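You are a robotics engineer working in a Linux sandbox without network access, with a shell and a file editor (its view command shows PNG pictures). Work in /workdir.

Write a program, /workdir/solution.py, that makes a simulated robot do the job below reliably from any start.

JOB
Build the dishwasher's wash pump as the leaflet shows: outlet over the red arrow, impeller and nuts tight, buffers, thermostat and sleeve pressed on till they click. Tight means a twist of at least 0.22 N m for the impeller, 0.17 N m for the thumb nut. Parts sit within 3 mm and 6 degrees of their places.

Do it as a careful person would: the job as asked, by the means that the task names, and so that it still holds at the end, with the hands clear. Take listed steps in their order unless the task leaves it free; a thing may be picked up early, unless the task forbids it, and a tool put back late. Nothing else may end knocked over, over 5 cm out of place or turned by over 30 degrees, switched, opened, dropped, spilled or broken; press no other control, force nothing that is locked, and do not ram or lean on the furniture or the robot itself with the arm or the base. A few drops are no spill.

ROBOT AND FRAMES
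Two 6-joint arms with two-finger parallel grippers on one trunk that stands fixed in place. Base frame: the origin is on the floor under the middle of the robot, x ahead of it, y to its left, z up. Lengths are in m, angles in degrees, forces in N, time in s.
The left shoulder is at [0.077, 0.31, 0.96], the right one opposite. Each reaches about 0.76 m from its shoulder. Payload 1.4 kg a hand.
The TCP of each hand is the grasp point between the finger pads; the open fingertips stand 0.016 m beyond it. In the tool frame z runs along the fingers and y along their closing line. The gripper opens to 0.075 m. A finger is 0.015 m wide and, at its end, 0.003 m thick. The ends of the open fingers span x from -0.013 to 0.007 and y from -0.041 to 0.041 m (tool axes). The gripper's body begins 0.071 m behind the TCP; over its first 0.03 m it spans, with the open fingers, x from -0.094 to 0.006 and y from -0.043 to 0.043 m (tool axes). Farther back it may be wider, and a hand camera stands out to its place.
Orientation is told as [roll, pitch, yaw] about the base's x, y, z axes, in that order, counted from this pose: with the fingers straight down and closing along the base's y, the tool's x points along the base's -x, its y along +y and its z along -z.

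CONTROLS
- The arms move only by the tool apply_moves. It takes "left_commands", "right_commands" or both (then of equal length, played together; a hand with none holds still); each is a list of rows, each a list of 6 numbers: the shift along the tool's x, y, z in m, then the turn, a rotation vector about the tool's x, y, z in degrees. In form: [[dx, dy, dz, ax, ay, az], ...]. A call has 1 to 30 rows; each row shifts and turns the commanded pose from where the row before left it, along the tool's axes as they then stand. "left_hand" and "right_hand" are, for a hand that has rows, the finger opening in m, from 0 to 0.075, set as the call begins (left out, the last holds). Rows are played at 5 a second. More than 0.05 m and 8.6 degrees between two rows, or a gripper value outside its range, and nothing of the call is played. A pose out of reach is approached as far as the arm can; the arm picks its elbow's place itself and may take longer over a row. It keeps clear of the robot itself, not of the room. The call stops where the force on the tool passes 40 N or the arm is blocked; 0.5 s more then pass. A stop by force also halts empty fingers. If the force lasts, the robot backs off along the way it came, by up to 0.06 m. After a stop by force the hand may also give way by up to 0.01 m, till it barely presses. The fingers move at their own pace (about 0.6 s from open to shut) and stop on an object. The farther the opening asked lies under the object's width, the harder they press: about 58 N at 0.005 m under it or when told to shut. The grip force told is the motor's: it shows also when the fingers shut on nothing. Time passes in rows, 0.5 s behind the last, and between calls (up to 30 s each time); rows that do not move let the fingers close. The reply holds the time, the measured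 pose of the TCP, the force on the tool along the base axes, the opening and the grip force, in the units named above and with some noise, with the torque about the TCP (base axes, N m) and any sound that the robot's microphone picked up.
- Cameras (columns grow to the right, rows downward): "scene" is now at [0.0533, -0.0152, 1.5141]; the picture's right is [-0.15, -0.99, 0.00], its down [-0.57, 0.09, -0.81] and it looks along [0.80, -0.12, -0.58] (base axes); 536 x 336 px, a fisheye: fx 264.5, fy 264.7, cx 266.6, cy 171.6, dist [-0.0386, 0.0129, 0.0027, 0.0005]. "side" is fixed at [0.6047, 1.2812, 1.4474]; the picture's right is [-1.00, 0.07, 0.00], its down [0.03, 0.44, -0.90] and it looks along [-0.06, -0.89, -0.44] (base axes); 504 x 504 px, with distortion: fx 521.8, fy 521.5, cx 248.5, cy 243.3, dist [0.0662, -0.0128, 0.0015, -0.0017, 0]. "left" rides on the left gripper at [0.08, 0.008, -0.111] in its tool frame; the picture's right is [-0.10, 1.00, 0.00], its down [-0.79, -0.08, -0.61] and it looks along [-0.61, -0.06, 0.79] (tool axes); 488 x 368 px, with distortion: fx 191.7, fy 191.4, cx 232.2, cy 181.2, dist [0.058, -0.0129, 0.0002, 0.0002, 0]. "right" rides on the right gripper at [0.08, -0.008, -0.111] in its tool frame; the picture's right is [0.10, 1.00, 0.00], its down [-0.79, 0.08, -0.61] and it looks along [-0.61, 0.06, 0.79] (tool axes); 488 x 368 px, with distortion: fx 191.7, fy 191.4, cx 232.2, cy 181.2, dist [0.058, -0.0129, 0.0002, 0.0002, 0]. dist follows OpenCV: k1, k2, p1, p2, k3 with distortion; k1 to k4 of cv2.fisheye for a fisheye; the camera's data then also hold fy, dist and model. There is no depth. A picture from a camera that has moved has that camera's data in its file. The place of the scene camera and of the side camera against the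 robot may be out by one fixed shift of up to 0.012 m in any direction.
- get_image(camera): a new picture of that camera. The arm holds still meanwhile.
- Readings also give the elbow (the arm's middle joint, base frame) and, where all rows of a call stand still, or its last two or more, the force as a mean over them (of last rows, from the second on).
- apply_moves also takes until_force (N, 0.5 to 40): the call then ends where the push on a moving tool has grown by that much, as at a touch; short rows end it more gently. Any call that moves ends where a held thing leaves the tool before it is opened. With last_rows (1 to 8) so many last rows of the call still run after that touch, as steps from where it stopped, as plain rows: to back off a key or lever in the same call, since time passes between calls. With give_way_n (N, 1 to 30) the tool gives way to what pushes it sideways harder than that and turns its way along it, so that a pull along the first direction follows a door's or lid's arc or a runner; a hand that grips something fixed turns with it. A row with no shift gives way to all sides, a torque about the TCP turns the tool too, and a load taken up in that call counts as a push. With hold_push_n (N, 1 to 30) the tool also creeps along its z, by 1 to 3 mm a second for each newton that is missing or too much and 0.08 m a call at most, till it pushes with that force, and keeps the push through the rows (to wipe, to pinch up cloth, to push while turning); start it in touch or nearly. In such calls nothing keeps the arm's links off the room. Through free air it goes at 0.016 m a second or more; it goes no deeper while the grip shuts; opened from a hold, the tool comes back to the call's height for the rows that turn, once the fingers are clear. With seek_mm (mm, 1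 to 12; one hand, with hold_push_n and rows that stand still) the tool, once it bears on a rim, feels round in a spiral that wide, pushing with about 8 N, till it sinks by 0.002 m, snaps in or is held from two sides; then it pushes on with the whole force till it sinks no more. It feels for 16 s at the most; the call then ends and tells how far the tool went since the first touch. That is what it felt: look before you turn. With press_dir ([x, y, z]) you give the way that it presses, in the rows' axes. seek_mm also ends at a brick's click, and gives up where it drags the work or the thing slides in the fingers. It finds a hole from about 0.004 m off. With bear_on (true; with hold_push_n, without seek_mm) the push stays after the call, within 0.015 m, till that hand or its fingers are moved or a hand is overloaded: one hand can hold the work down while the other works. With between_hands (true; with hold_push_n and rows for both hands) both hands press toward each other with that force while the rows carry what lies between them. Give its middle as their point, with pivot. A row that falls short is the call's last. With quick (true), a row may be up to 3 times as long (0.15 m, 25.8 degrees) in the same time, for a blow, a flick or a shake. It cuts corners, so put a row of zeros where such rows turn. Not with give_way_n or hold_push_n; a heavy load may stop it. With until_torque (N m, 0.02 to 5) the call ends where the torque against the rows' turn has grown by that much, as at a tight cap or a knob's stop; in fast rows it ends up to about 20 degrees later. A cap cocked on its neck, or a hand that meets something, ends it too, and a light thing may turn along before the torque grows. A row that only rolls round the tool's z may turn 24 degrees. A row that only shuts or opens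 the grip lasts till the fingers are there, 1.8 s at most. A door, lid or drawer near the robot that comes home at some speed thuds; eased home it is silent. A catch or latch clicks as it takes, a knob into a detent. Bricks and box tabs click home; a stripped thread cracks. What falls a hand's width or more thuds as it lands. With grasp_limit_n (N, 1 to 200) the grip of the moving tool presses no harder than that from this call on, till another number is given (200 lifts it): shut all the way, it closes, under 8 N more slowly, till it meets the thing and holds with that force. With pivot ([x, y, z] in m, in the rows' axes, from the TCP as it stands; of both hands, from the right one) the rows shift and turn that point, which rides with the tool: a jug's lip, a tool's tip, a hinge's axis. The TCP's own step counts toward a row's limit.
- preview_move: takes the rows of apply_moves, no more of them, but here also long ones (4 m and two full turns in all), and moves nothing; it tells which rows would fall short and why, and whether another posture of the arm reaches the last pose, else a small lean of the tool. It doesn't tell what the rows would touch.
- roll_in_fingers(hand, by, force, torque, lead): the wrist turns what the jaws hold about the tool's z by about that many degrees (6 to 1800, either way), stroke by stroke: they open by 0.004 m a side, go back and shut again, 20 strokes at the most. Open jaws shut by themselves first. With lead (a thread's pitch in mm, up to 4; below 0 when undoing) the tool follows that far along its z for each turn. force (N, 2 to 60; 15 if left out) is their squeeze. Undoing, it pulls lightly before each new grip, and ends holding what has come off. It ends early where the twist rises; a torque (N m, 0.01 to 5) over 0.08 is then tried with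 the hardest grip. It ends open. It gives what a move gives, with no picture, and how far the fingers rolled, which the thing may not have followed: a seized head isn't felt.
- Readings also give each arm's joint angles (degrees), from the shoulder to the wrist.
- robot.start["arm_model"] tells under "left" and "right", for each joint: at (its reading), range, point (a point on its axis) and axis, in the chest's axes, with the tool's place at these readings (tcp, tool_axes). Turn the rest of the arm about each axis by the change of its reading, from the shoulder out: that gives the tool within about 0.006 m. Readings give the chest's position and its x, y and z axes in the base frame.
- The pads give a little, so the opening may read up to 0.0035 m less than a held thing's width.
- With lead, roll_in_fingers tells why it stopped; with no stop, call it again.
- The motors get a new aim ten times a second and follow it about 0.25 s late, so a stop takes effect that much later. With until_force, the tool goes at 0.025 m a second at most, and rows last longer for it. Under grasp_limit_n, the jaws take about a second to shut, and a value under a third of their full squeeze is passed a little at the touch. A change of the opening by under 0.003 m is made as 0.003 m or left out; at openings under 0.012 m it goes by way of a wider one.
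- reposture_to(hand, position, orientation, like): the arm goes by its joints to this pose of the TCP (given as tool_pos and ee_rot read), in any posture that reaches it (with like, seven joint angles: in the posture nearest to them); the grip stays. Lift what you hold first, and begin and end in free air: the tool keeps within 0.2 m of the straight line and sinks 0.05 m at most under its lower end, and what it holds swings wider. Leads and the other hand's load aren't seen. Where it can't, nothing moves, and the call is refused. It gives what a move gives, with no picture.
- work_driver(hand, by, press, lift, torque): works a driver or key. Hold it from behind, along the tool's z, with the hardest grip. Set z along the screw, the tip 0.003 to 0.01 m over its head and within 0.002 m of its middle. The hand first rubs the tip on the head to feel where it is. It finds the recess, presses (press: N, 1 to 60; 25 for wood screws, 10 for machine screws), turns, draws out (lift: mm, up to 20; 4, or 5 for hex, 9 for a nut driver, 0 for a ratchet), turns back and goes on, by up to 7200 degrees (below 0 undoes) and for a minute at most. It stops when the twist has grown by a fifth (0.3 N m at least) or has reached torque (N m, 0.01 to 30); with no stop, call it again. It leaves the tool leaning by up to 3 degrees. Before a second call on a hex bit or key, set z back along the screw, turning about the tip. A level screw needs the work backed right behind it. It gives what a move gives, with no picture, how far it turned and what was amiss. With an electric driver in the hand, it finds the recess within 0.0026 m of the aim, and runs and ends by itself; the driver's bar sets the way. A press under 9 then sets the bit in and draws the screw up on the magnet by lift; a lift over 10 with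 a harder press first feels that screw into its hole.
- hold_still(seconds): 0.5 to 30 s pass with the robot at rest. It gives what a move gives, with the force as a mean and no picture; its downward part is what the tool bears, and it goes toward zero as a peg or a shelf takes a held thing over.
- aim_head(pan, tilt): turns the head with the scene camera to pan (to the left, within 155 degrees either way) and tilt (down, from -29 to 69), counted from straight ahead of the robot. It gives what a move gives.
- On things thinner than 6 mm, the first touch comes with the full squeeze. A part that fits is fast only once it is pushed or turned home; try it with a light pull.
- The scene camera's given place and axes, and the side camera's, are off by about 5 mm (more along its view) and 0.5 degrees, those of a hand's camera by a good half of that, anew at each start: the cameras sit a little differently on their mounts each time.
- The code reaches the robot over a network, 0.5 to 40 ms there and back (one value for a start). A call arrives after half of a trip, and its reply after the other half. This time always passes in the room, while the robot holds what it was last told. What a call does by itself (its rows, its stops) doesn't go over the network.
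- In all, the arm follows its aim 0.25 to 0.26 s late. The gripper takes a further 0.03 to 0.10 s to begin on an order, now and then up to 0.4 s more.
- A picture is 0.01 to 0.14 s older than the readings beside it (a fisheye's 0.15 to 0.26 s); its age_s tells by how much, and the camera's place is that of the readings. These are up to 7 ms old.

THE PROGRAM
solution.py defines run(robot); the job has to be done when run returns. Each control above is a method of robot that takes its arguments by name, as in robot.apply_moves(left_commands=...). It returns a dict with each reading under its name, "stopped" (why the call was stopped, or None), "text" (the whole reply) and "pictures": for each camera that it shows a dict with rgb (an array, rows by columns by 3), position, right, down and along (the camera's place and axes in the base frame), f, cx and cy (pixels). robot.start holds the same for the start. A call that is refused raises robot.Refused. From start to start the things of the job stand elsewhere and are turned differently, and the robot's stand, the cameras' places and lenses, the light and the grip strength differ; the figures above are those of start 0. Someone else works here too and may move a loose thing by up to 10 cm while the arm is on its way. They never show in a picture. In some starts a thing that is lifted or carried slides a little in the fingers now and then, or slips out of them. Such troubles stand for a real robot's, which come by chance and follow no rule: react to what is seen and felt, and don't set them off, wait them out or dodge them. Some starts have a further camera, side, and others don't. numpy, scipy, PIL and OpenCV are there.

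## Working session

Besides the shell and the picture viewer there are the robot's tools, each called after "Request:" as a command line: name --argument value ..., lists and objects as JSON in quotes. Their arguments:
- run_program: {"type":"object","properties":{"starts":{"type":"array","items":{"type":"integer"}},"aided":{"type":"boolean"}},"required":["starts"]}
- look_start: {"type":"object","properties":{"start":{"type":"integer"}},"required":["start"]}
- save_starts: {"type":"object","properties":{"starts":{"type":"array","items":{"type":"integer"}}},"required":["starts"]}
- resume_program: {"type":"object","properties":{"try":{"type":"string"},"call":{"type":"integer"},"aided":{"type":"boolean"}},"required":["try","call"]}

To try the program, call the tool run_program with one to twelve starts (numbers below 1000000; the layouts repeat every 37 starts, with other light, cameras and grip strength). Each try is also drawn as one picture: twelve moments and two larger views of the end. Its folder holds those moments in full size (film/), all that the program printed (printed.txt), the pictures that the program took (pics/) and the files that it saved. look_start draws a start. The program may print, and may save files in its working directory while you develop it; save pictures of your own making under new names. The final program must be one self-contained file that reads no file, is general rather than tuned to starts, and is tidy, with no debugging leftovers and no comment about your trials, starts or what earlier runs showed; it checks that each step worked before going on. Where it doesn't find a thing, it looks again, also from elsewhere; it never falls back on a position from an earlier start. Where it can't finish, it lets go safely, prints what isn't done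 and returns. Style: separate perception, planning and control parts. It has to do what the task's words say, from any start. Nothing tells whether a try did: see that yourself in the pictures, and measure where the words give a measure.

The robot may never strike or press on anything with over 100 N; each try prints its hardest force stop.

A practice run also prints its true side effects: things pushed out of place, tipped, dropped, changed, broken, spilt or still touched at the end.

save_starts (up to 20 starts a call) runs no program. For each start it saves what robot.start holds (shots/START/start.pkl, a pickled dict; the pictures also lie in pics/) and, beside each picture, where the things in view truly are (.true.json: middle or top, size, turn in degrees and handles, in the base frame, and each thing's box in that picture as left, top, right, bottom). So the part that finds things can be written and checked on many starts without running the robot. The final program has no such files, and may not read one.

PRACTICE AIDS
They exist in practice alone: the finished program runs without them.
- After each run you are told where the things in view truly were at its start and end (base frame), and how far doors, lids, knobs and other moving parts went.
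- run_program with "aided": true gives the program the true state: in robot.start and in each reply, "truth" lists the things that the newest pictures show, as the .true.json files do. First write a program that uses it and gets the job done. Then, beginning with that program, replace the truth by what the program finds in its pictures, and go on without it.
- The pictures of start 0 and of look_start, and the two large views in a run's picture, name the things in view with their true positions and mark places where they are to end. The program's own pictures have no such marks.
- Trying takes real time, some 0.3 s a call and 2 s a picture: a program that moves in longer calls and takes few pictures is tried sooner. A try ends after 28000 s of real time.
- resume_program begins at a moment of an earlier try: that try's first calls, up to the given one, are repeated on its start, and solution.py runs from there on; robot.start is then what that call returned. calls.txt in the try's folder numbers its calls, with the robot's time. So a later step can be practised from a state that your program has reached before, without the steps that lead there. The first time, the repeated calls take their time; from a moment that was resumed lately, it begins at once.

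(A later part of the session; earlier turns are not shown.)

```bash
cd /workdir && cat src/a_geometry.py src/b_models.py src/c_world.py
```

```text
"""Assembles the dishwasher's wash pump with two arms.

Lengths are in mm and angles in radians, except where a name or a comment says degrees.
Poses are 4 x 4 matrices; a twist is (shift of the origin, turn).

Parts of the file: geometry, models, perception, planning, control, skills, the job.
"""
import itertools
from collections import namedtuple

import cv2
import numpy as np
from scipy.spatial import ConvexHull, cKDTree
from scipy.spatial.transform import Rotation

# =============================================================================================
# Geometry and kinematics
# =============================================================================================

DEG = np.pi / 180
X, Y, Z = np.eye(3)
SIGN = {'left': 1, 'right': -1}
OTHER = {'left': 'right', 'right': 'left'}
FINGERS_DOWN = np.diag([-1., 1., -1.])
JOINT_AXES = (Z, Y, Y, Y, X, Z)
LINKS = np.array([(20, 0, 0), (0, 0, 264), (245, 0, 60), (0, 0, -74), (0, 0, 0), (-44, 0, -166.3)])
JOINT_LOW = np.array([-130, -85, -60, -176, -86, -116]) * DEG
JOINT_HIGH = np.array([130, 100, 84, -3, 86, 116]) * DEG
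STRETCH = 507.0  # from the shoulder to the wrist, with the elbow still a little bent


class Trouble(Exception):
    """A step did not work out."""


def norm(vectors):
    return np.sqrt(np.sum(np.square(vectors), axis=-1))


def skew(v):
    return np.array([[0, -v[2], v[1]], [v[2], 0, -v[0]], [-v[1], v[0], 0]])


def rotation(vector):
    return cv2.Rodrigues(np.array(vector, float))[0]


def rotation_vector(matrix):
    return Rotation.from_matrix(matrix).as_rotvec()


def pose(place=(0, 0, 0), axes=None):
    result = np.eye(4)
    result[:3, 3] = place
    if axes is not None:
        result[:3, :3] = axes
    return result


def turned(vector):
    return pose(axes=rotation(vector))


def inverse(a):
    return pose(-a[:3, :3].T @ a[:3, 3], a[:3, :3].T)


def transform(a, points):
    return np.asarray(points, float) @ a[:3, :3].T + a[:3, 3]


def raised(a, height):
    return pose(Z * height) @ a


def between(a, b, share):
    turn = rotation_vector(b[:3, :3] @ a[:3, :3].T)
    return pose(a[:3, 3] + share * (b[:3, 3] - a[:3, 3]), rotation(turn * share) @ a[:3, :3])


def difference(goal, a):
    """Shift and turn that bring pose a to the goal."""
    return np.r_[goal[:3, 3] - a[:3, 3], rotation_vector(goal[:3, :3] @ a[:3, :3].T)]


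def twist_at(point):
    """Matrix that expresses a twist as the shift of the given point and the turn."""
    result = np.eye(6)
    result[:3, 3:] = -skew(point)
    return result


def wrap(angle):
    return (angle + np.pi) % (2 * np.pi) - np.pi


def polar(radius, angle, height=0.):
    angle = np.asarray(angle, float)
    return np.stack([radius * np.cos(angle), radius * np.sin(angle), height + 0 * angle], -1)


def ring(radius, height=0., count=10):
    return polar(radius, np.arange(count) * 2 * np.pi / count, height)


def bearing(vector):
    return np.arctan2(vector[1], vector[0])


def tilt_of(a):
    return np.arccos(np.clip(a[2, 2], -1, 1))


def hand_axes(heading, lean):
    """Tool axes for fingers that point down and lean forward, toward the heading."""
    return rotation(Z * heading) @ rotation(-Y * lean) @ FINGERS_DOWN


def shoulder(side):
    return np.array([60., 300. * SIGN[side], 960.])


def chain(side, q):
    """Tool pose, joint places and joint axes for joint angles q."""
    place, axes = shoulder(side), np.eye(3)
    places, directions = np.empty((6, 3)), np.empty((6, 3))
    for k in range(6):
        places[k], directions[k] = place, axes @ JOINT_AXES[k]
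        axes = axes @ rotation(JOINT_AXES[k] * q[k])
        place = place + axes @ LINKS[k]
    return pose(place, axes @ FINGERS_DOWN), places, directions


def forward(side, q):
    return chain(side, q)[0]


def jacobian(side, q, point=None):
    """Shift of a point that rides with the tool (the TCP if none), and turn, for each joint."""
    tool, places, directions = chain(side, q)
    point = tool[:3, 3] if point is None else point
    return np.vstack([np.cross(directions, point - places).T, directions.T])


def solve_joints(side, tool):
    """Joint angles for a tool pose, and how far it lies inside the arm's range (about mm)."""
    axes = tool[:3, :3] @ FINGERS_DOWN
    wrist = tool[:3, 3] - axes @ LINKS[5] - shoulder(side)
    swing = bearing(wrist)
    axes = rotation(-Z * swing) @ axes
    pitch, sway = np.arctan2(axes[0, 2], axes[2, 2]), -np.arcsin(np.clip(axes[1, 2], -1, 1))
    roll = bearing((rotation(Y * pitch) @ rotation(X * sway)).T @ axes[:, 0])
    out = np.hypot(*wrist[:2]) - LINKS[0, 0] - LINKS[3, 2] * np.sin(pitch)
    up = wrist[2] - LINKS[3, 2] * np.cos(pitch)
    upper, lower, span = norm(LINKS[1]), norm(LINKS[2]), np.hypot(out, up)
    bend = np.arccos(np.clip((span ** 2 - upper ** 2 - lower ** 2) / (2 * upper * lower), -1, 1))
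    lift = np.arctan2(out, up) - np.arctan2(lower * np.sin(bend), upper + lower * np.cos(bend))
    elbow = bend - np.arctan2(LINKS[2, 0], LINKS[2, 2])
    q = np.array([swing, lift, elbow, pitch - lift - elbow, sway, roll])
    return q, min(STRETCH - span, np.min(np.minimum(q - JOINT_LOW, JOINT_HIGH - q)) / DEG)


def gravity_torques(side, q):
    """Rough torques (N m) that the arm's own weight puts on its joints."""
    tool, places, directions = chain(side, q)
    masses = ((1, (places[1] + places[2]) / 2, 1.0), (2, (places[2] + places[3]) / 2, 0.9),
              (2, places[3], 0.4), (5, transform(tool, (-30, 0, -130)), 1.1))
    torques = np.zeros(6)
    for last, centre, kilograms in masses:
        arm = centre - places[:last + 1]
        axes = directions[:last + 1]
        torques[:last + 1] += kilograms * 9.81e-3 * (arm[:, 0] * axes[:, 1] - arm[:, 1] * axes[:, 0])
    return torques


def reported_tool(reply, side):
    axes = Rotation.from_euler('xyz', reply[side + '_ee_rot'], degrees=True).as_matrix()
    return pose(np.multiply(reply[side + '_tool_pos'], 1000), axes @ FINGERS_DOWN)


def reported_joints(reply, side):
    """Joint angles that agree best with both the rounded tool pose and the rounded angles."""
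    a, s = reply[side + '_joint angles'], SIGN[side]
    q = np.array([-s * a[0], a[1], a[3] - 90, a[4] - 90, s * (a[5] - 90), s * a[6]]) * DEG
    weights = np.repeat([.6, 1 / DEG], 3)
    slope = jacobian(side, q) * weights[:, None]
    miss = difference(reported_tool(reply, side), forward(side, q)) * weights
    return q + np.linalg.solve(slope.T @ slope + np.eye(6) / DEG ** 2, slope.T @ miss)


def reported_camera(picture):
    axes = np.column_stack([picture['right'], picture['down'], picture['along']])
    return pose(np.multiply(picture['position'], 1000), Rotation.from_matrix(axes).as_matrix())


# =============================================================================================
# Models of the parts, the bench and the gripper
# =============================================================================================

BEVEL = .2
# Edges that the cameras look for: T top outer, t top inner, B bottom outer, S side outline.
Tube = namedtuple('Tube', 'inner outer bottom top edges x y', defaults=('', 0., 0.))
# A line counts only from the side that `facing` points to, if that is given.
Line = namedtuple('Line', 'start end facing', defaults=(None,))


class Shape:
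    """A rigid thing made of upright tubes and straight lines, standing on its own z = 0."""

    def __init__(self, tubes, lines=(), folds=0, limbs=()):
        self.tubes, self.lines = list(tubes), list(lines)
        self.limbs = limbs  # further shapes, each with its pose in this one
        self.folds = folds  # looks alike this many times in a full turn; 0 if it is round
        self.solids = np.array([t[:4] + t[5:] for t in self.tubes], float).reshape(-1, 6)
        self.cloud = self._surface_points()
        self.height = self.cloud[:, 2].max()
        self.radius = norm(self.cloud[:, :2]).max()
        self.middle = Z * self.height / 2

    def _surface_points(self, step=4.):
        points = []
        for t in self.tubes:
            angles = np.linspace(0, 2 * np.pi, int(2 * np.pi * t.outer / step) + 5, endpoint=False)
            levels = np.linspace(t.top, t.bottom, int((t.top - t.bottom) / (2 * step)) + 2)
            rings = [(t.outer, z) for z in levels]
            rings += [(r, t.top) for r in np.arange(t.inner, t.outer - 1, 2 * step)]
            points += [polar(r, angles, z) + (t.x, t.y, 0) for r, z in rings]
        for line in self.lines:
            count = int(norm(np.subtract(line.end, line.start)) / step) + 2
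            points.append(np.linspace(line.start, line.end, count))
        return np.concatenate(points + [transform(at, limb.cloud) for at, limb in self.limbs])

    def edges(self, eye, step):
        """Points and tangents along the edges as seen from the eye, `step` radians apart."""
        points, tangents = [np.empty((0, 3))], [np.empty((0, 3))]

        def add_line(start, end):
            start, along = np.array(start, float), np.subtract(end, start)
            sight = start + along / 2 - eye
            count = int(np.clip(norm(np.cross(along, sight)) / (sight @ sight) / step, 1, 60))
            points.append(start + np.outer((np.arange(count) + .5) / count, along))
            tangents.append(np.tile(along / norm(along), (count, 1)))

        for t in self.tubes:
            centre = np.array([t.x, t.y, 0.])
            for mark, radius, z in (('T', t.outer, t.top - BEVEL), ('t', t.inner, t.top - BEVEL),
                                    ('B', t.outer, t.bottom + BEVEL)):
                if mark in t.edges:
                    count = np.clip(5.5 * radius / norm(centre + Z * z - eye) / step, 8, 120)
                    angles = np.linspace(0, 2 * np.pi, int(count), endpoint=False)
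                    points.append(polar(radius, angles, z) + centre)
                    tangents.append(polar(1, angles + np.pi / 2))
            if 'S' in t.edges and norm((eye - centre)[:2]) > t.outer:
                spread = np.arccos(t.outer / norm((eye - centre)[:2]))
                for foot in polar(t.outer, bearing(eye - centre) + np.array([-spread, spread])):
                    add_line(centre + foot + Z * t.bottom, centre + foot + Z * t.top)
        for line in self.lines:
            if line.facing is None or (eye - line.start) @ line.facing > 0:
                add_line(line.start, line.end)
        for at, limb in self.limbs:
            own_points, own_tangents = limb.edges(transform(inverse(at), eye), step)
            points.append(transform(at, own_points))
            tangents.append(own_tangents @ at[:3, :3].T)
        return np.concatenate(points), np.concatenate(tangents)

    def hides(self, points, eye, skin=.35):
        """Which of the points does this shape hide from the eye?"""
        inner, outer, bottom, top, x, y = self.solids.T
        ray = eye - points
        rise = np.where(abs(ray[:, 2:]) < 1e-6, 1e-6, ray[:, 2:])
        low, high = (bottom + skin - points[:, 2:]) / rise, (top - skin - points[:, 2:]) / rise
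        enter, leave = np.maximum(np.minimum(low, high), 0), np.minimum(np.maximum(low, high), 1)
        dx, dy = points[:, :1] - x, points[:, 1:2] - y
        a = ray[:, :1] ** 2 + ray[:, 1:2] ** 2 + 1e-9
        b, c = dx * ray[:, :1] + dy * ray[:, 1:2], dx ** 2 + dy ** 2
        nearest, first, last = ((a * s + 2 * b) * s + c for s in
                                (np.minimum(np.maximum(-b / a, enter), leave), enter, leave))
        bore = np.where(inner > 0, (inner + skin) ** 2, -1)
        hidden = np.any((leave > enter) & (nearest < (outer - skin) ** 2)
                        & (np.maximum(first, last) > bore), axis=1)
        for at, limb in self.limbs:
            hidden |= limb.hides(transform(inverse(at), points), transform(inverse(at), eye))
        return hidden


class Hull:
    """A convex piece of the gripper."""

    def __init__(self, corners):
        self.corners = np.array(corners, float)
        planes = np.unique(ConvexHull(self.corners).equations.round(5), axis=0)
        self.normals, self.offsets = planes[:, :3], planes[:, 3]

    def distance(self, points):
        return np.max(points @ self.normals.T + self.offsets, axis=1)

    def hides(self, points, eye, skin):
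        start = points @ self.normals.T + self.offsets - skin
        end = self.normals @ eye + self.offsets - skin
        crossing = start / np.where(abs(start - end) < 1e-9, 1e-9, start - end)
        enter = np.max(np.where(start > 0, np.where(end < 0, crossing, 2), 0), axis=1)
        leave = np.min(np.where((start <= 0) & (end > 0), crossing, 1), axis=1)
        return enter < leave


def box(xs, ys, zs):
    return Hull(list(itertools.product(xs, ys, zs)))


def slab_outline(half, bottom, top, corner):
    """The outline of a flat rectangular thing: the foot of near sides, the top of far ones."""
    lines = []
    for outward, along in ((X, Y), (-X, Y), (Y, X), (-Y, X)):
        middle, reach = outward * (*half, 0), along * (*half, 0) - along * corner
        lines += [Line(middle - reach + Z * z, middle + reach + Z * z, outward * way)
                  for z, way in ((bottom, 1), (top, -1))]
    return lines


TABLE_HEIGHT = 740.
TRAY_FLOOR, TRAY_RIM = 4., 10.7
TRAYS = {'left tray': (-6.5, 290.5, 0), 'right tray': (-6.5, -291., 0)}  # in the bench's frame
TRAY_HALF = (157.5, 129.)
TRAY_OUTLINE = slab_outline(TRAY_HALF, 0, TRAY_RIM, 12)
HOLDER = (-45.5, 31.)  # the thermostat's stand on the right tray
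TABLE_FRONT, TABLE_SIDE = -205., 570.
LEAFLET_FOOT, LEAFLET_SIDE, LEAFLET_TOP = 165., 340., 280.

STUDS = [tuple(p[:2]) for p in polar(56., np.array([0, 120, 240]) * DEG)]
PINS = [(-52., -85.7), (-52., 85.7)]
CUP, SOCKET = (40.2, 81.9), (-34., 0.)
ARROW = [(46.5, -56.7, 8.3), (53.3, -91.8, 8.3), (26.5, -68.3, 8.3)]
BASE_HALF, BASE_TOP = (80., 110.), 8.3
OUTLET = pose(Z * 29, rotation(Z * -60.5 * DEG) @ rotation(Y * 90 * DEG))

SHAPES = {
    'left tray': Shape([Tube(0, 20, TRAY_FLOOR, 12, '', 94.5, -72.5)], TRAY_OUTLINE, folds=1),
    'right tray': Shape([Tube(4, 7, TRAY_FLOOR, 14, '', *HOLDER)], TRAY_OUTLINE, folds=1),
    'motor': Shape(
        [Tube(38.2, 45, 48, 62, 'TtS'), Tube(0, 43, 8, 51), Tube(0, 4, 51, 102.7, 'TS'),
         Tube(15.6, 17, BASE_TOP, 29.1, 'TtBS', *CUP)]
        + [Tube(0, 3.9, BASE_TOP, 20.6, 'TBS', *pin) for pin in PINS]
        + [Tube(0, 9.5, 47.6, 51.7, 'T', *stud) for stud in STUDS]
        + [Tube(0, 2.47, 51.7, 128.1, 'TS', *stud) for stud in STUDS],
        slab_outline(BASE_HALF, 0, BASE_TOP, 4)
        + [Line(ARROW[k - 1], ARROW[k]) for k in range(3)], folds=1),
    'buffer': Shape([Tube(4.2, 11, 0, 1, 'B'), Tube(4.2, 11.7, 1, 5.5, 'TBS'), Tube(0, 11, 5.5, 12.7),
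                     Tube(0, 11.2, 12.7, 16.5, 'TS'), Tube(0, 10, 16.5, 19.6, 'TS')]),
    'capacitor': Shape([Tube(0, 14, 0, 51.8, 'TBS'), Tube(0, 14, 31.8, 44, 'TB'),
                        Tube(0, 11.9, 51, 51.9, 'T'), Tube(0, 5, 52, 60)]),
    'slinger': Shape([Tube(4.5, 12, 0, 3, 'TB'), Tube(4.5, 7.5, 3, 9, 'TtS')]),
< truncated lines 352-353 >
...'TtB'), Tube(38, 39, 13.1, 14),
         Tube(11, 14.9, 4.5, 10.2, 'Tt')]
        + [Tube(3.2, 9.55, 0, 4.45, 'TtB', *stud) for stud in STUDS], folds=3),
    'seal seat': Shape([Tube(4.9, 10.5, 0, 8.2, 'TBS'), Tube(4.9, 10.2, 8.2, 12.2, 'TtS')]),
    'spring seal': Shape([Tube(4.5, 11.5, 10.8, 14.2, 'TtBS'), Tube(4.5, 9.7, 0, 4, 'BS'),
                          Tube(4.5, 10.2, 4, 10.8), Tube(4.5, 11.2, 5, 9.8)]),
    'impeller': Shape([Tube(4.3, 26, 0, 4.2, 'TB'), Tube(15, 26, 13.9, 17.2, 'TtB'),
                       Tube(15, 22, 4.2, 13.9)]),
    'gasket': Shape([Tube(40.3, 45.5, 1.8, 2.2, 'Tt'), Tube(41.2, 44.7, 0, 4)]),
    'heater tube': Shape([Tube(32, 36, 0, 27.8, 'TtBS')]),
    'guide ring': Shape([Tube(28, 30.9, 0, 5.4, 'B'), Tube(28, 36, 5.4, 8.4, 'TB'),
                         Tube(28, 31.05, 8.4, 20.2, 'Tt')]),
    'housing': Shape(
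        [Tube(0, 45.7, 0, 43.3, 'BS'), Tube(0, 46.05, 43.3, 47, 'T'), Tube(12.05, 14.5, 47, 74, 'TtBS'),
         Tube(4.95, 6.9, 47, 61.1, 'tBS', *SOCKET)]
        + [Tube(3.4, 9.4, 40, 47.7, 'TtB', *stud) for stud in STUDS],
        folds=1, limbs=[(OUTLET, Shape([Tube(0, 13.1, 46, 76.8, 'TS')]))]),
    'nut': Shape([Tube(3.1, 12, 5, 14, 'TtBS'), Tube(3.1, 6.9, 0, 5, 'BS')]),
    'sleeve': Shape([Tube(15.7, 23, 0, 3.5, 'TB'), Tube(15.7, 18.9, 3.5, 39.6, 'TtS')]),
    'thermostat': Shape([Tube(0, 3.95, 0, 9, 'BS'), Tube(0, 7, 9, 25.6, 'TBS'), Tube(0, 4.5, 25.6, 27)]),
    'clamp ring': Shape([Tube(20, 22, 0, 11.9, 'TtBS')]),
}

# A ring of points on a part with its colour, and by how much (log) its brightness may vary.
Patch = namedtuple('Patch', 'radius height colour gloss', defaults=(.3,))
WHITE, BLACK, BRASS = (215, 203, 188), (33, 31, 28), (150, 105, 36)
PAINT = {
    'buffer': [Patch(5, 19.5, (112, 106, 106))],
    'capacitor': [Patch(12.8, 52, WHITE), Patch(9, 52, (60, 55, 55), .45)],
    'slinger': [Patch(9.8, 3, BLACK)],
    'seal plate': [Patch(25, 4.5, WHITE)],
    'seal seat': [Patch(7.2, 12, (238, 228, 218), .2)],
    'spring seal': [Patch(8, 14, (138, 127, 113), .35)],
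    'impeller': [Patch(20, 17, (225, 205, 148))],
    'gasket': [Patch(43, 3, (165, 85, 55), .4)],
    'heater tube': [Patch(34, 28, (190, 182, 172), .35)],
    'guide ring': [Patch(29.5, 20, (55, 76, 120), .35)],
    'housing': [Patch(22, 47, (66, 62, 60))],
    'nut': [Patch(8, 14, BRASS, .5)],
    'sleeve': [Patch(17, 38, BLACK)],
    'thermostat': [Patch(2.5, 17, (160, 52, 46), .4), Patch(.8, 4, (160, 120, 50), .6)],
    'clamp ring': [Patch(21, 12, (130, 128, 118), .5)],
}
PARTS = list(PAINT) + ['buffer', 'nut', 'nut']
GASKET_RAILS = 8.

FULL_OPENING = 75.
# Cuts through a finger: z, far x, near x, thickness.
FINGER_CUTS = [(16.5, -7, 6, 1.8), (6, -13, 7, 3.3), (-9, -22, 7, 4.8), (-27, -40, 7, 11),
               (-48, -93, 7, 22), (-71, -93, 7, 22)]
FINGER = [Hull([(x, y, z) for z, far, near, thick in FINGER_CUTS[a:b]
                for x in (far, near) for y in (0, thick)]) for a, b in ((0, 3), (2, 4), (3, 6))]
PALM = [box((-94, 8), (-50, 50), (-86, -63)),
        Hull([p + (-44, 0, 0) for z in (-86, -200) for p in polar(33, np.arange(8) * 45 * DEG, z)])]
CAMERA_MOUNT = [box((-14, 76), (-16, 16), (-130, -113)), box((72, 110), (-22, 22), (-135, -100))]
# The outline of the open fingers as the left hand's own camera sees it.
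FINGER_OUTLINES = [
    [(0.4, 37.89, 16.8), (-6.6, 37.99, 16.3), (-12.6, 37.42, 6.3), (-21.6, 37.2, -8.7), (-39.6, 38.69, -26.7)],
    [(6.9, 39.36, 15.3), (6.9, 43.45, -8.2), (6.9, 46.84, -19.2), (6.9, 54.09, -36.0)],
    [(3.4, -37.99, 16.8), (-6.6, -38.04, 16.3), (-12.6, -37.35, 6.3), (-21.6, -36.83, -8.7), (-39.6, -38.47, -26.7)],
    [(6.9, -39.28, 15.3), (6.9, -43.36, -8.2), (6.9, -46.87, -19.2), (6.9, -54.09, -36.0)],
    [(5.4, 6.6, -63.2), (5.4, 21.6, -63.2)],
    [(6.4, -2.4, -74.1), (6.4, -15.4, -74.1)]]


def finger_outline(side):
    mirror = np.array([1, SIGN[side], 1])
    return Shape([], [Line(mirror * a, mirror * b) for outline in FINGER_OUTLINES
                      for a, b in zip(outline, outline[1:])])


def gripper_pieces(opening, with_camera=True):
    """The gripper's hulls, each with the pose that takes tool coordinates into its own."""
    fingers = [(hull, pose(-Y * opening / 2, np.diag([1, s, 1])))
               for s in (1, -1) for hull in FINGER]
    return fingers + [(hull, pose()) for hull in PALM + CAMERA_MOUNT * with_camera]


# =============================================================================================
# Perception: one Kalman filter holds the arms' errors and the poses of all things
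# =============================================================================================

def spread(across, up, tilt, turn):
    """Standard deviations of a pose, from mm and degrees."""
    return np.array([across, across, up, tilt * DEG, tilt * DEG, turn * DEG])


class Node:
    """A frame whose pose within its parent is estimated; a thing, if it has a shape."""

    def __init__(self, world, name, parent, local, deviation, shape=None):
        self.name, self.parent, self.local, self.shape = name, parent, local, shape
        self.slots = world.reserve(deviation)
        self.misses = 0  # pictures in a row that should have shown the thing and did not

    def locate(self, state, known):
        """The pose in the room, and how its twist depends on the state."""
        if self not in known:
            above, slope = (self.parent.locate(state, known) if self.parent
                            else (pose(), np.zeros((6, len(state)))))
            here, slope = above @ self.corrected(state), slope.copy()
            slope[:, self.slots] += twist_at(-here[:3, 3]) @ np.kron(np.eye(2), above[:3, :3])
            known[self] = here, slope
        return known[self]

    def corrected(self, state):
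        error = state[self.slots]
        return pose(self.local[:3, 3] + error[:3], rotation(error[3:]) @ self.local[:3, :3])


class Hand:
    """The true tool frame: the joint readings plus offsets, sag, backlash and a wandering rest."""

    SLACK = np.array([.12, .08, .08, .15, .15, .15]) * DEG

    def __init__(self, world, side, trunk):
        self.side, self.parent = side, None
        self.mounting = Node(world, 'shoulder', trunk, pose(shoulder(side)), spread(2, 2, .4, .1))
        self.offset = world.reserve(np.array([1, 1, 1.2, 2.5, 2.5, 2.5]) * DEG)
        self.sag = world.reserve(np.array([.001, .05, .06, .3, .3, .1]) * DEG,
                                 np.array([0, .07, .07, .4, .4, .2]) * DEG)
        self.backlash = world.reserve(np.array([.08, .04, .04, .08, .08, .08]) * DEG,
                                      np.array([-.15, -.02, 0, -.05, -.1, -.1]) * DEG)
        self.slack = world.reserve(self.SLACK)
        self.q, self.sense, self.load = np.zeros(6), np.zeros(6), np.zeros(6)
        self.opening = self.width = FULL_OPENING  # now, and when it last took hold
        self.fingers = Node(world, 'fingers', self, pose(), np.zeros(6), finger_outline(side))

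    def bend(self, state, q):
        """True joint angles less the readings."""
        return (state[self.offset] + state[self.sag] * (gravity_torques(self.side, q) + self.load)
                + state[self.backlash] * self.sense + state[self.slack])

    def base(self, state, known):
        above, slope = self.mounting.locate(state, known)
        return above @ pose(-shoulder(self.side)), slope

    def locate(self, state, known):
        if self not in known:
            base, slope = self.base(state, known)
            tool, places, axes = chain(self.side, self.q + self.bend(state, self.q))
            axes, slope = axes @ base[:3, :3].T, slope.copy()
            joints = np.vstack([np.cross(transform(base, places), axes).T, axes.T])
            torques = gravity_torques(self.side, self.q) + self.load
            for slots, factor in ((self.offset, 1), (self.sag, torques),
                                  (self.backlash, self.sense), (self.slack, 1)):
                slope[:, slots] += joints * factor
            known[self] = base @ tool, slope
        return known[self]


class World:
    """What is known about the robot and the things, with its uncertainty."""

    def __init__(self, start):
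        self.state, self.covariance, self.known = np.zeros(0), np.zeros((0, 0)), {}
        self.trunk = Node(self, 'trunk', None, pose(Z * 960), spread(1, 4, .7, 1.5))
        self.floor = Node(self, 'floor', self.trunk, pose(-Z * 960), spread(0, 0, 0, 0))
        self.hands = {side: Hand(self, side, self.floor) for side in SIGN}
        self.cameras = {'scene': Node(self, 'scene', self.floor, pose(), spread(8, 8, .7, .7))}
        for side, hand in self.hands.items():
            mount = inverse(reported_tool(start, side)) @ reported_camera(start['pictures'][side])
            self.cameras[side] = Node(self, side, hand, mount, spread(2.4, 2.6, .25, .25))
        self.bench = Node(self, 'bench', None, pose(), np.zeros(6))
        self.things = []
        self.trays, self.motor = [self.add(name) for name in TRAYS], self.add('motor')
        self.parts = [self.add(name) for name in PARTS]

    def reserve(self, deviation, mean=0.):
        first, count = len(self.state), len(deviation)
        self.state = np.r_[self.state, np.zeros(count) + mean]
        self.covariance = np.pad(self.covariance, (0, count))
        self.covariance[first:, first:] = np.diag(np.square(deviation))
        self.known = {}
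        return slice(first, first + count)

    def pose(self, node):
        return node.locate(self.state, self.known)[0]

    def place(self, node):
        return self.pose(node)[:3, 3]

    def relative(self, node, base):
        return inverse(self.pose(base)) @ self.pose(node)

    def doubt(self, node, base):
        """Standard deviation (mm) of a node's place relative to another, in the worst direction."""
        slope = node.locate(self.state, self.known)[1] - base.locate(self.state, self.known)[1]
        slope = twist_at(self.place(node))[:3] @ slope
        return np.sqrt(np.linalg.eigvalsh(slope @ self.covariance @ slope.T)[-1])

    def family(self, node):
        """A node with all that rides on it."""
        return [node] + [member for thing in self.things if thing.parent is node
                         for member in self.family(thing)]

    def found(self):
        return [thing for thing in self.things if thing.parent is not None]

    def lay(self, thing, there, deviation):
        """Takes a thing to lie on the bench at this pose in the room."""
        self.put(thing, self.bench, inverse(self.pose(self.bench)) @ there, deviation)

    def snapshot(self):
        return (self.state.copy(), self.covariance.copy(),
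                [(thing, thing.parent, thing.local) for thing in self.things])

    def restore(self, snapshot):
        self.state, self.covariance, self.known = snapshot[0].copy(), snapshot[1].copy(), {}
        for thing, parent, local in snapshot[2]:
            thing.parent, thing.local = parent, local

    def correct(self, state, covariance):
        self.state, self.covariance, self.known = state, (covariance + covariance.T) / 2, {}
        for thing in self.things:
            thing.local = thing.corrected(state)
            state[thing.slots] = 0

    def put(self, node, parent, local, deviation):
        """Forgets what was known of a node's pose and gives it this one."""
        node.parent, node.local, self.known = parent, local, {}
        self.state[node.slots] = 0
        self.covariance[node.slots] = self.covariance[:, node.slots] = 0
        self.loosen(node, deviation)

    def loosen(self, node, deviation):
        self.covariance[node.slots, node.slots] += np.diag(np.square(deviation))

    def attach(self, node, parent):
        """From now on the node rides with another parent."""
        here, slope = node.locate(self.state, self.known)
        above, parent_slope = parent.locate(self.state, self.known)
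        change = np.eye(len(self.state))
        change[node.slots] = (np.kron(np.eye(2), above[:3, :3].T) @ twist_at(here[:3, 3])
                              @ (slope - parent_slope))
        node.parent, node.local = parent, inverse(above) @ here
        self.state[node.slots] = 0
        self.correct(self.state, change @ self.covariance @ change.T)

    def measure(self, rows, misses, deviation):
        """Kalman update with linear measurements: rows @ change of state = misses."""
        shared = self.covariance @ rows.T
        gain = shared @ np.linalg.inv(rows @ shared + np.diag(np.square(deviation)))
        self.correct(self.state + gain @ misses, self.covariance - gain @ shared.T)

    def constrain(self, node, base, goal, axes, deviation):
        """Uses contact: in the chosen axes of the base, the node has the goal's pose."""
        above = self.pose(base)
        slope = node.locate(self.state, self.known)[1] - base.locate(self.state, self.known)[1]
        slope = np.kron(np.eye(2), above[:3, :3].T) @ twist_at(self.place(node)) @ slope
        self.measure(slope[axes], difference(goal, self.relative(node, base))[axes], deviation)

    def joints_moved(self, side, q, sense, opening):
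        """Takes new joint readings; the farther an arm moves, the less its slack is known."""
        hand = self.hands[side]
        step = np.maximum(abs(q - hand.q) - .15 * DEG, 0)
        kept = np.exp(-step.sum() / .5 - .05 * (step > 0) - .15 * abs(sense - hand.sense))
        hand.q, hand.sense, hand.opening, self.known = q, sense, opening, {}
        self.state[hand.slack] *= kept
        self.covariance[hand.slack] *= kept[:, None]
        self.covariance[:, hand.slack] *= kept
        self.covariance[hand.slack, hand.slack] += np.diag((1 - kept ** 2) * Hand.SLACK ** 2)

    def arm_frame(self, side):
        return self.hands[side].base(self.state, self.known)[0]

    def joints_for(self, side, tool, near=None):
        """The readings at which a hand truly has this pose, and the margin to the arm's limits."""
        local = inverse(self.arm_frame(side)) @ tool
        q, margin = solve_joints(side, local)
        q = q - self.hands[side].bend(self.state, q if near is None else near)
        return q, min(margin + 3, solve_joints(side, forward(side, q))[1])

    def tool_at(self, side, q):
        return self.arm_frame(side) @ forward(side, q + self.hands[side].bend(self.state, q))

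    def add(self, name):
        """A thing that has not been found yet."""
        self.things.append(Node(self, name, None, pose(), np.zeros(6), SHAPES[name]))
        return self.things[-1]

    def tray_margin(self, points):
        """How far points lie inside the outline of the nearest tray."""
        inside = [TRAY_HALF - abs(transform(inverse(self.pose(tray)), points)[..., :2])
                  for tray in self.trays]
        return np.min(inside, axis=-1).max(axis=0)

    def support_height(self, points):
        return TABLE_HEIGHT + TRAY_FLOOR * (self.tray_margin(points) > 0)
```

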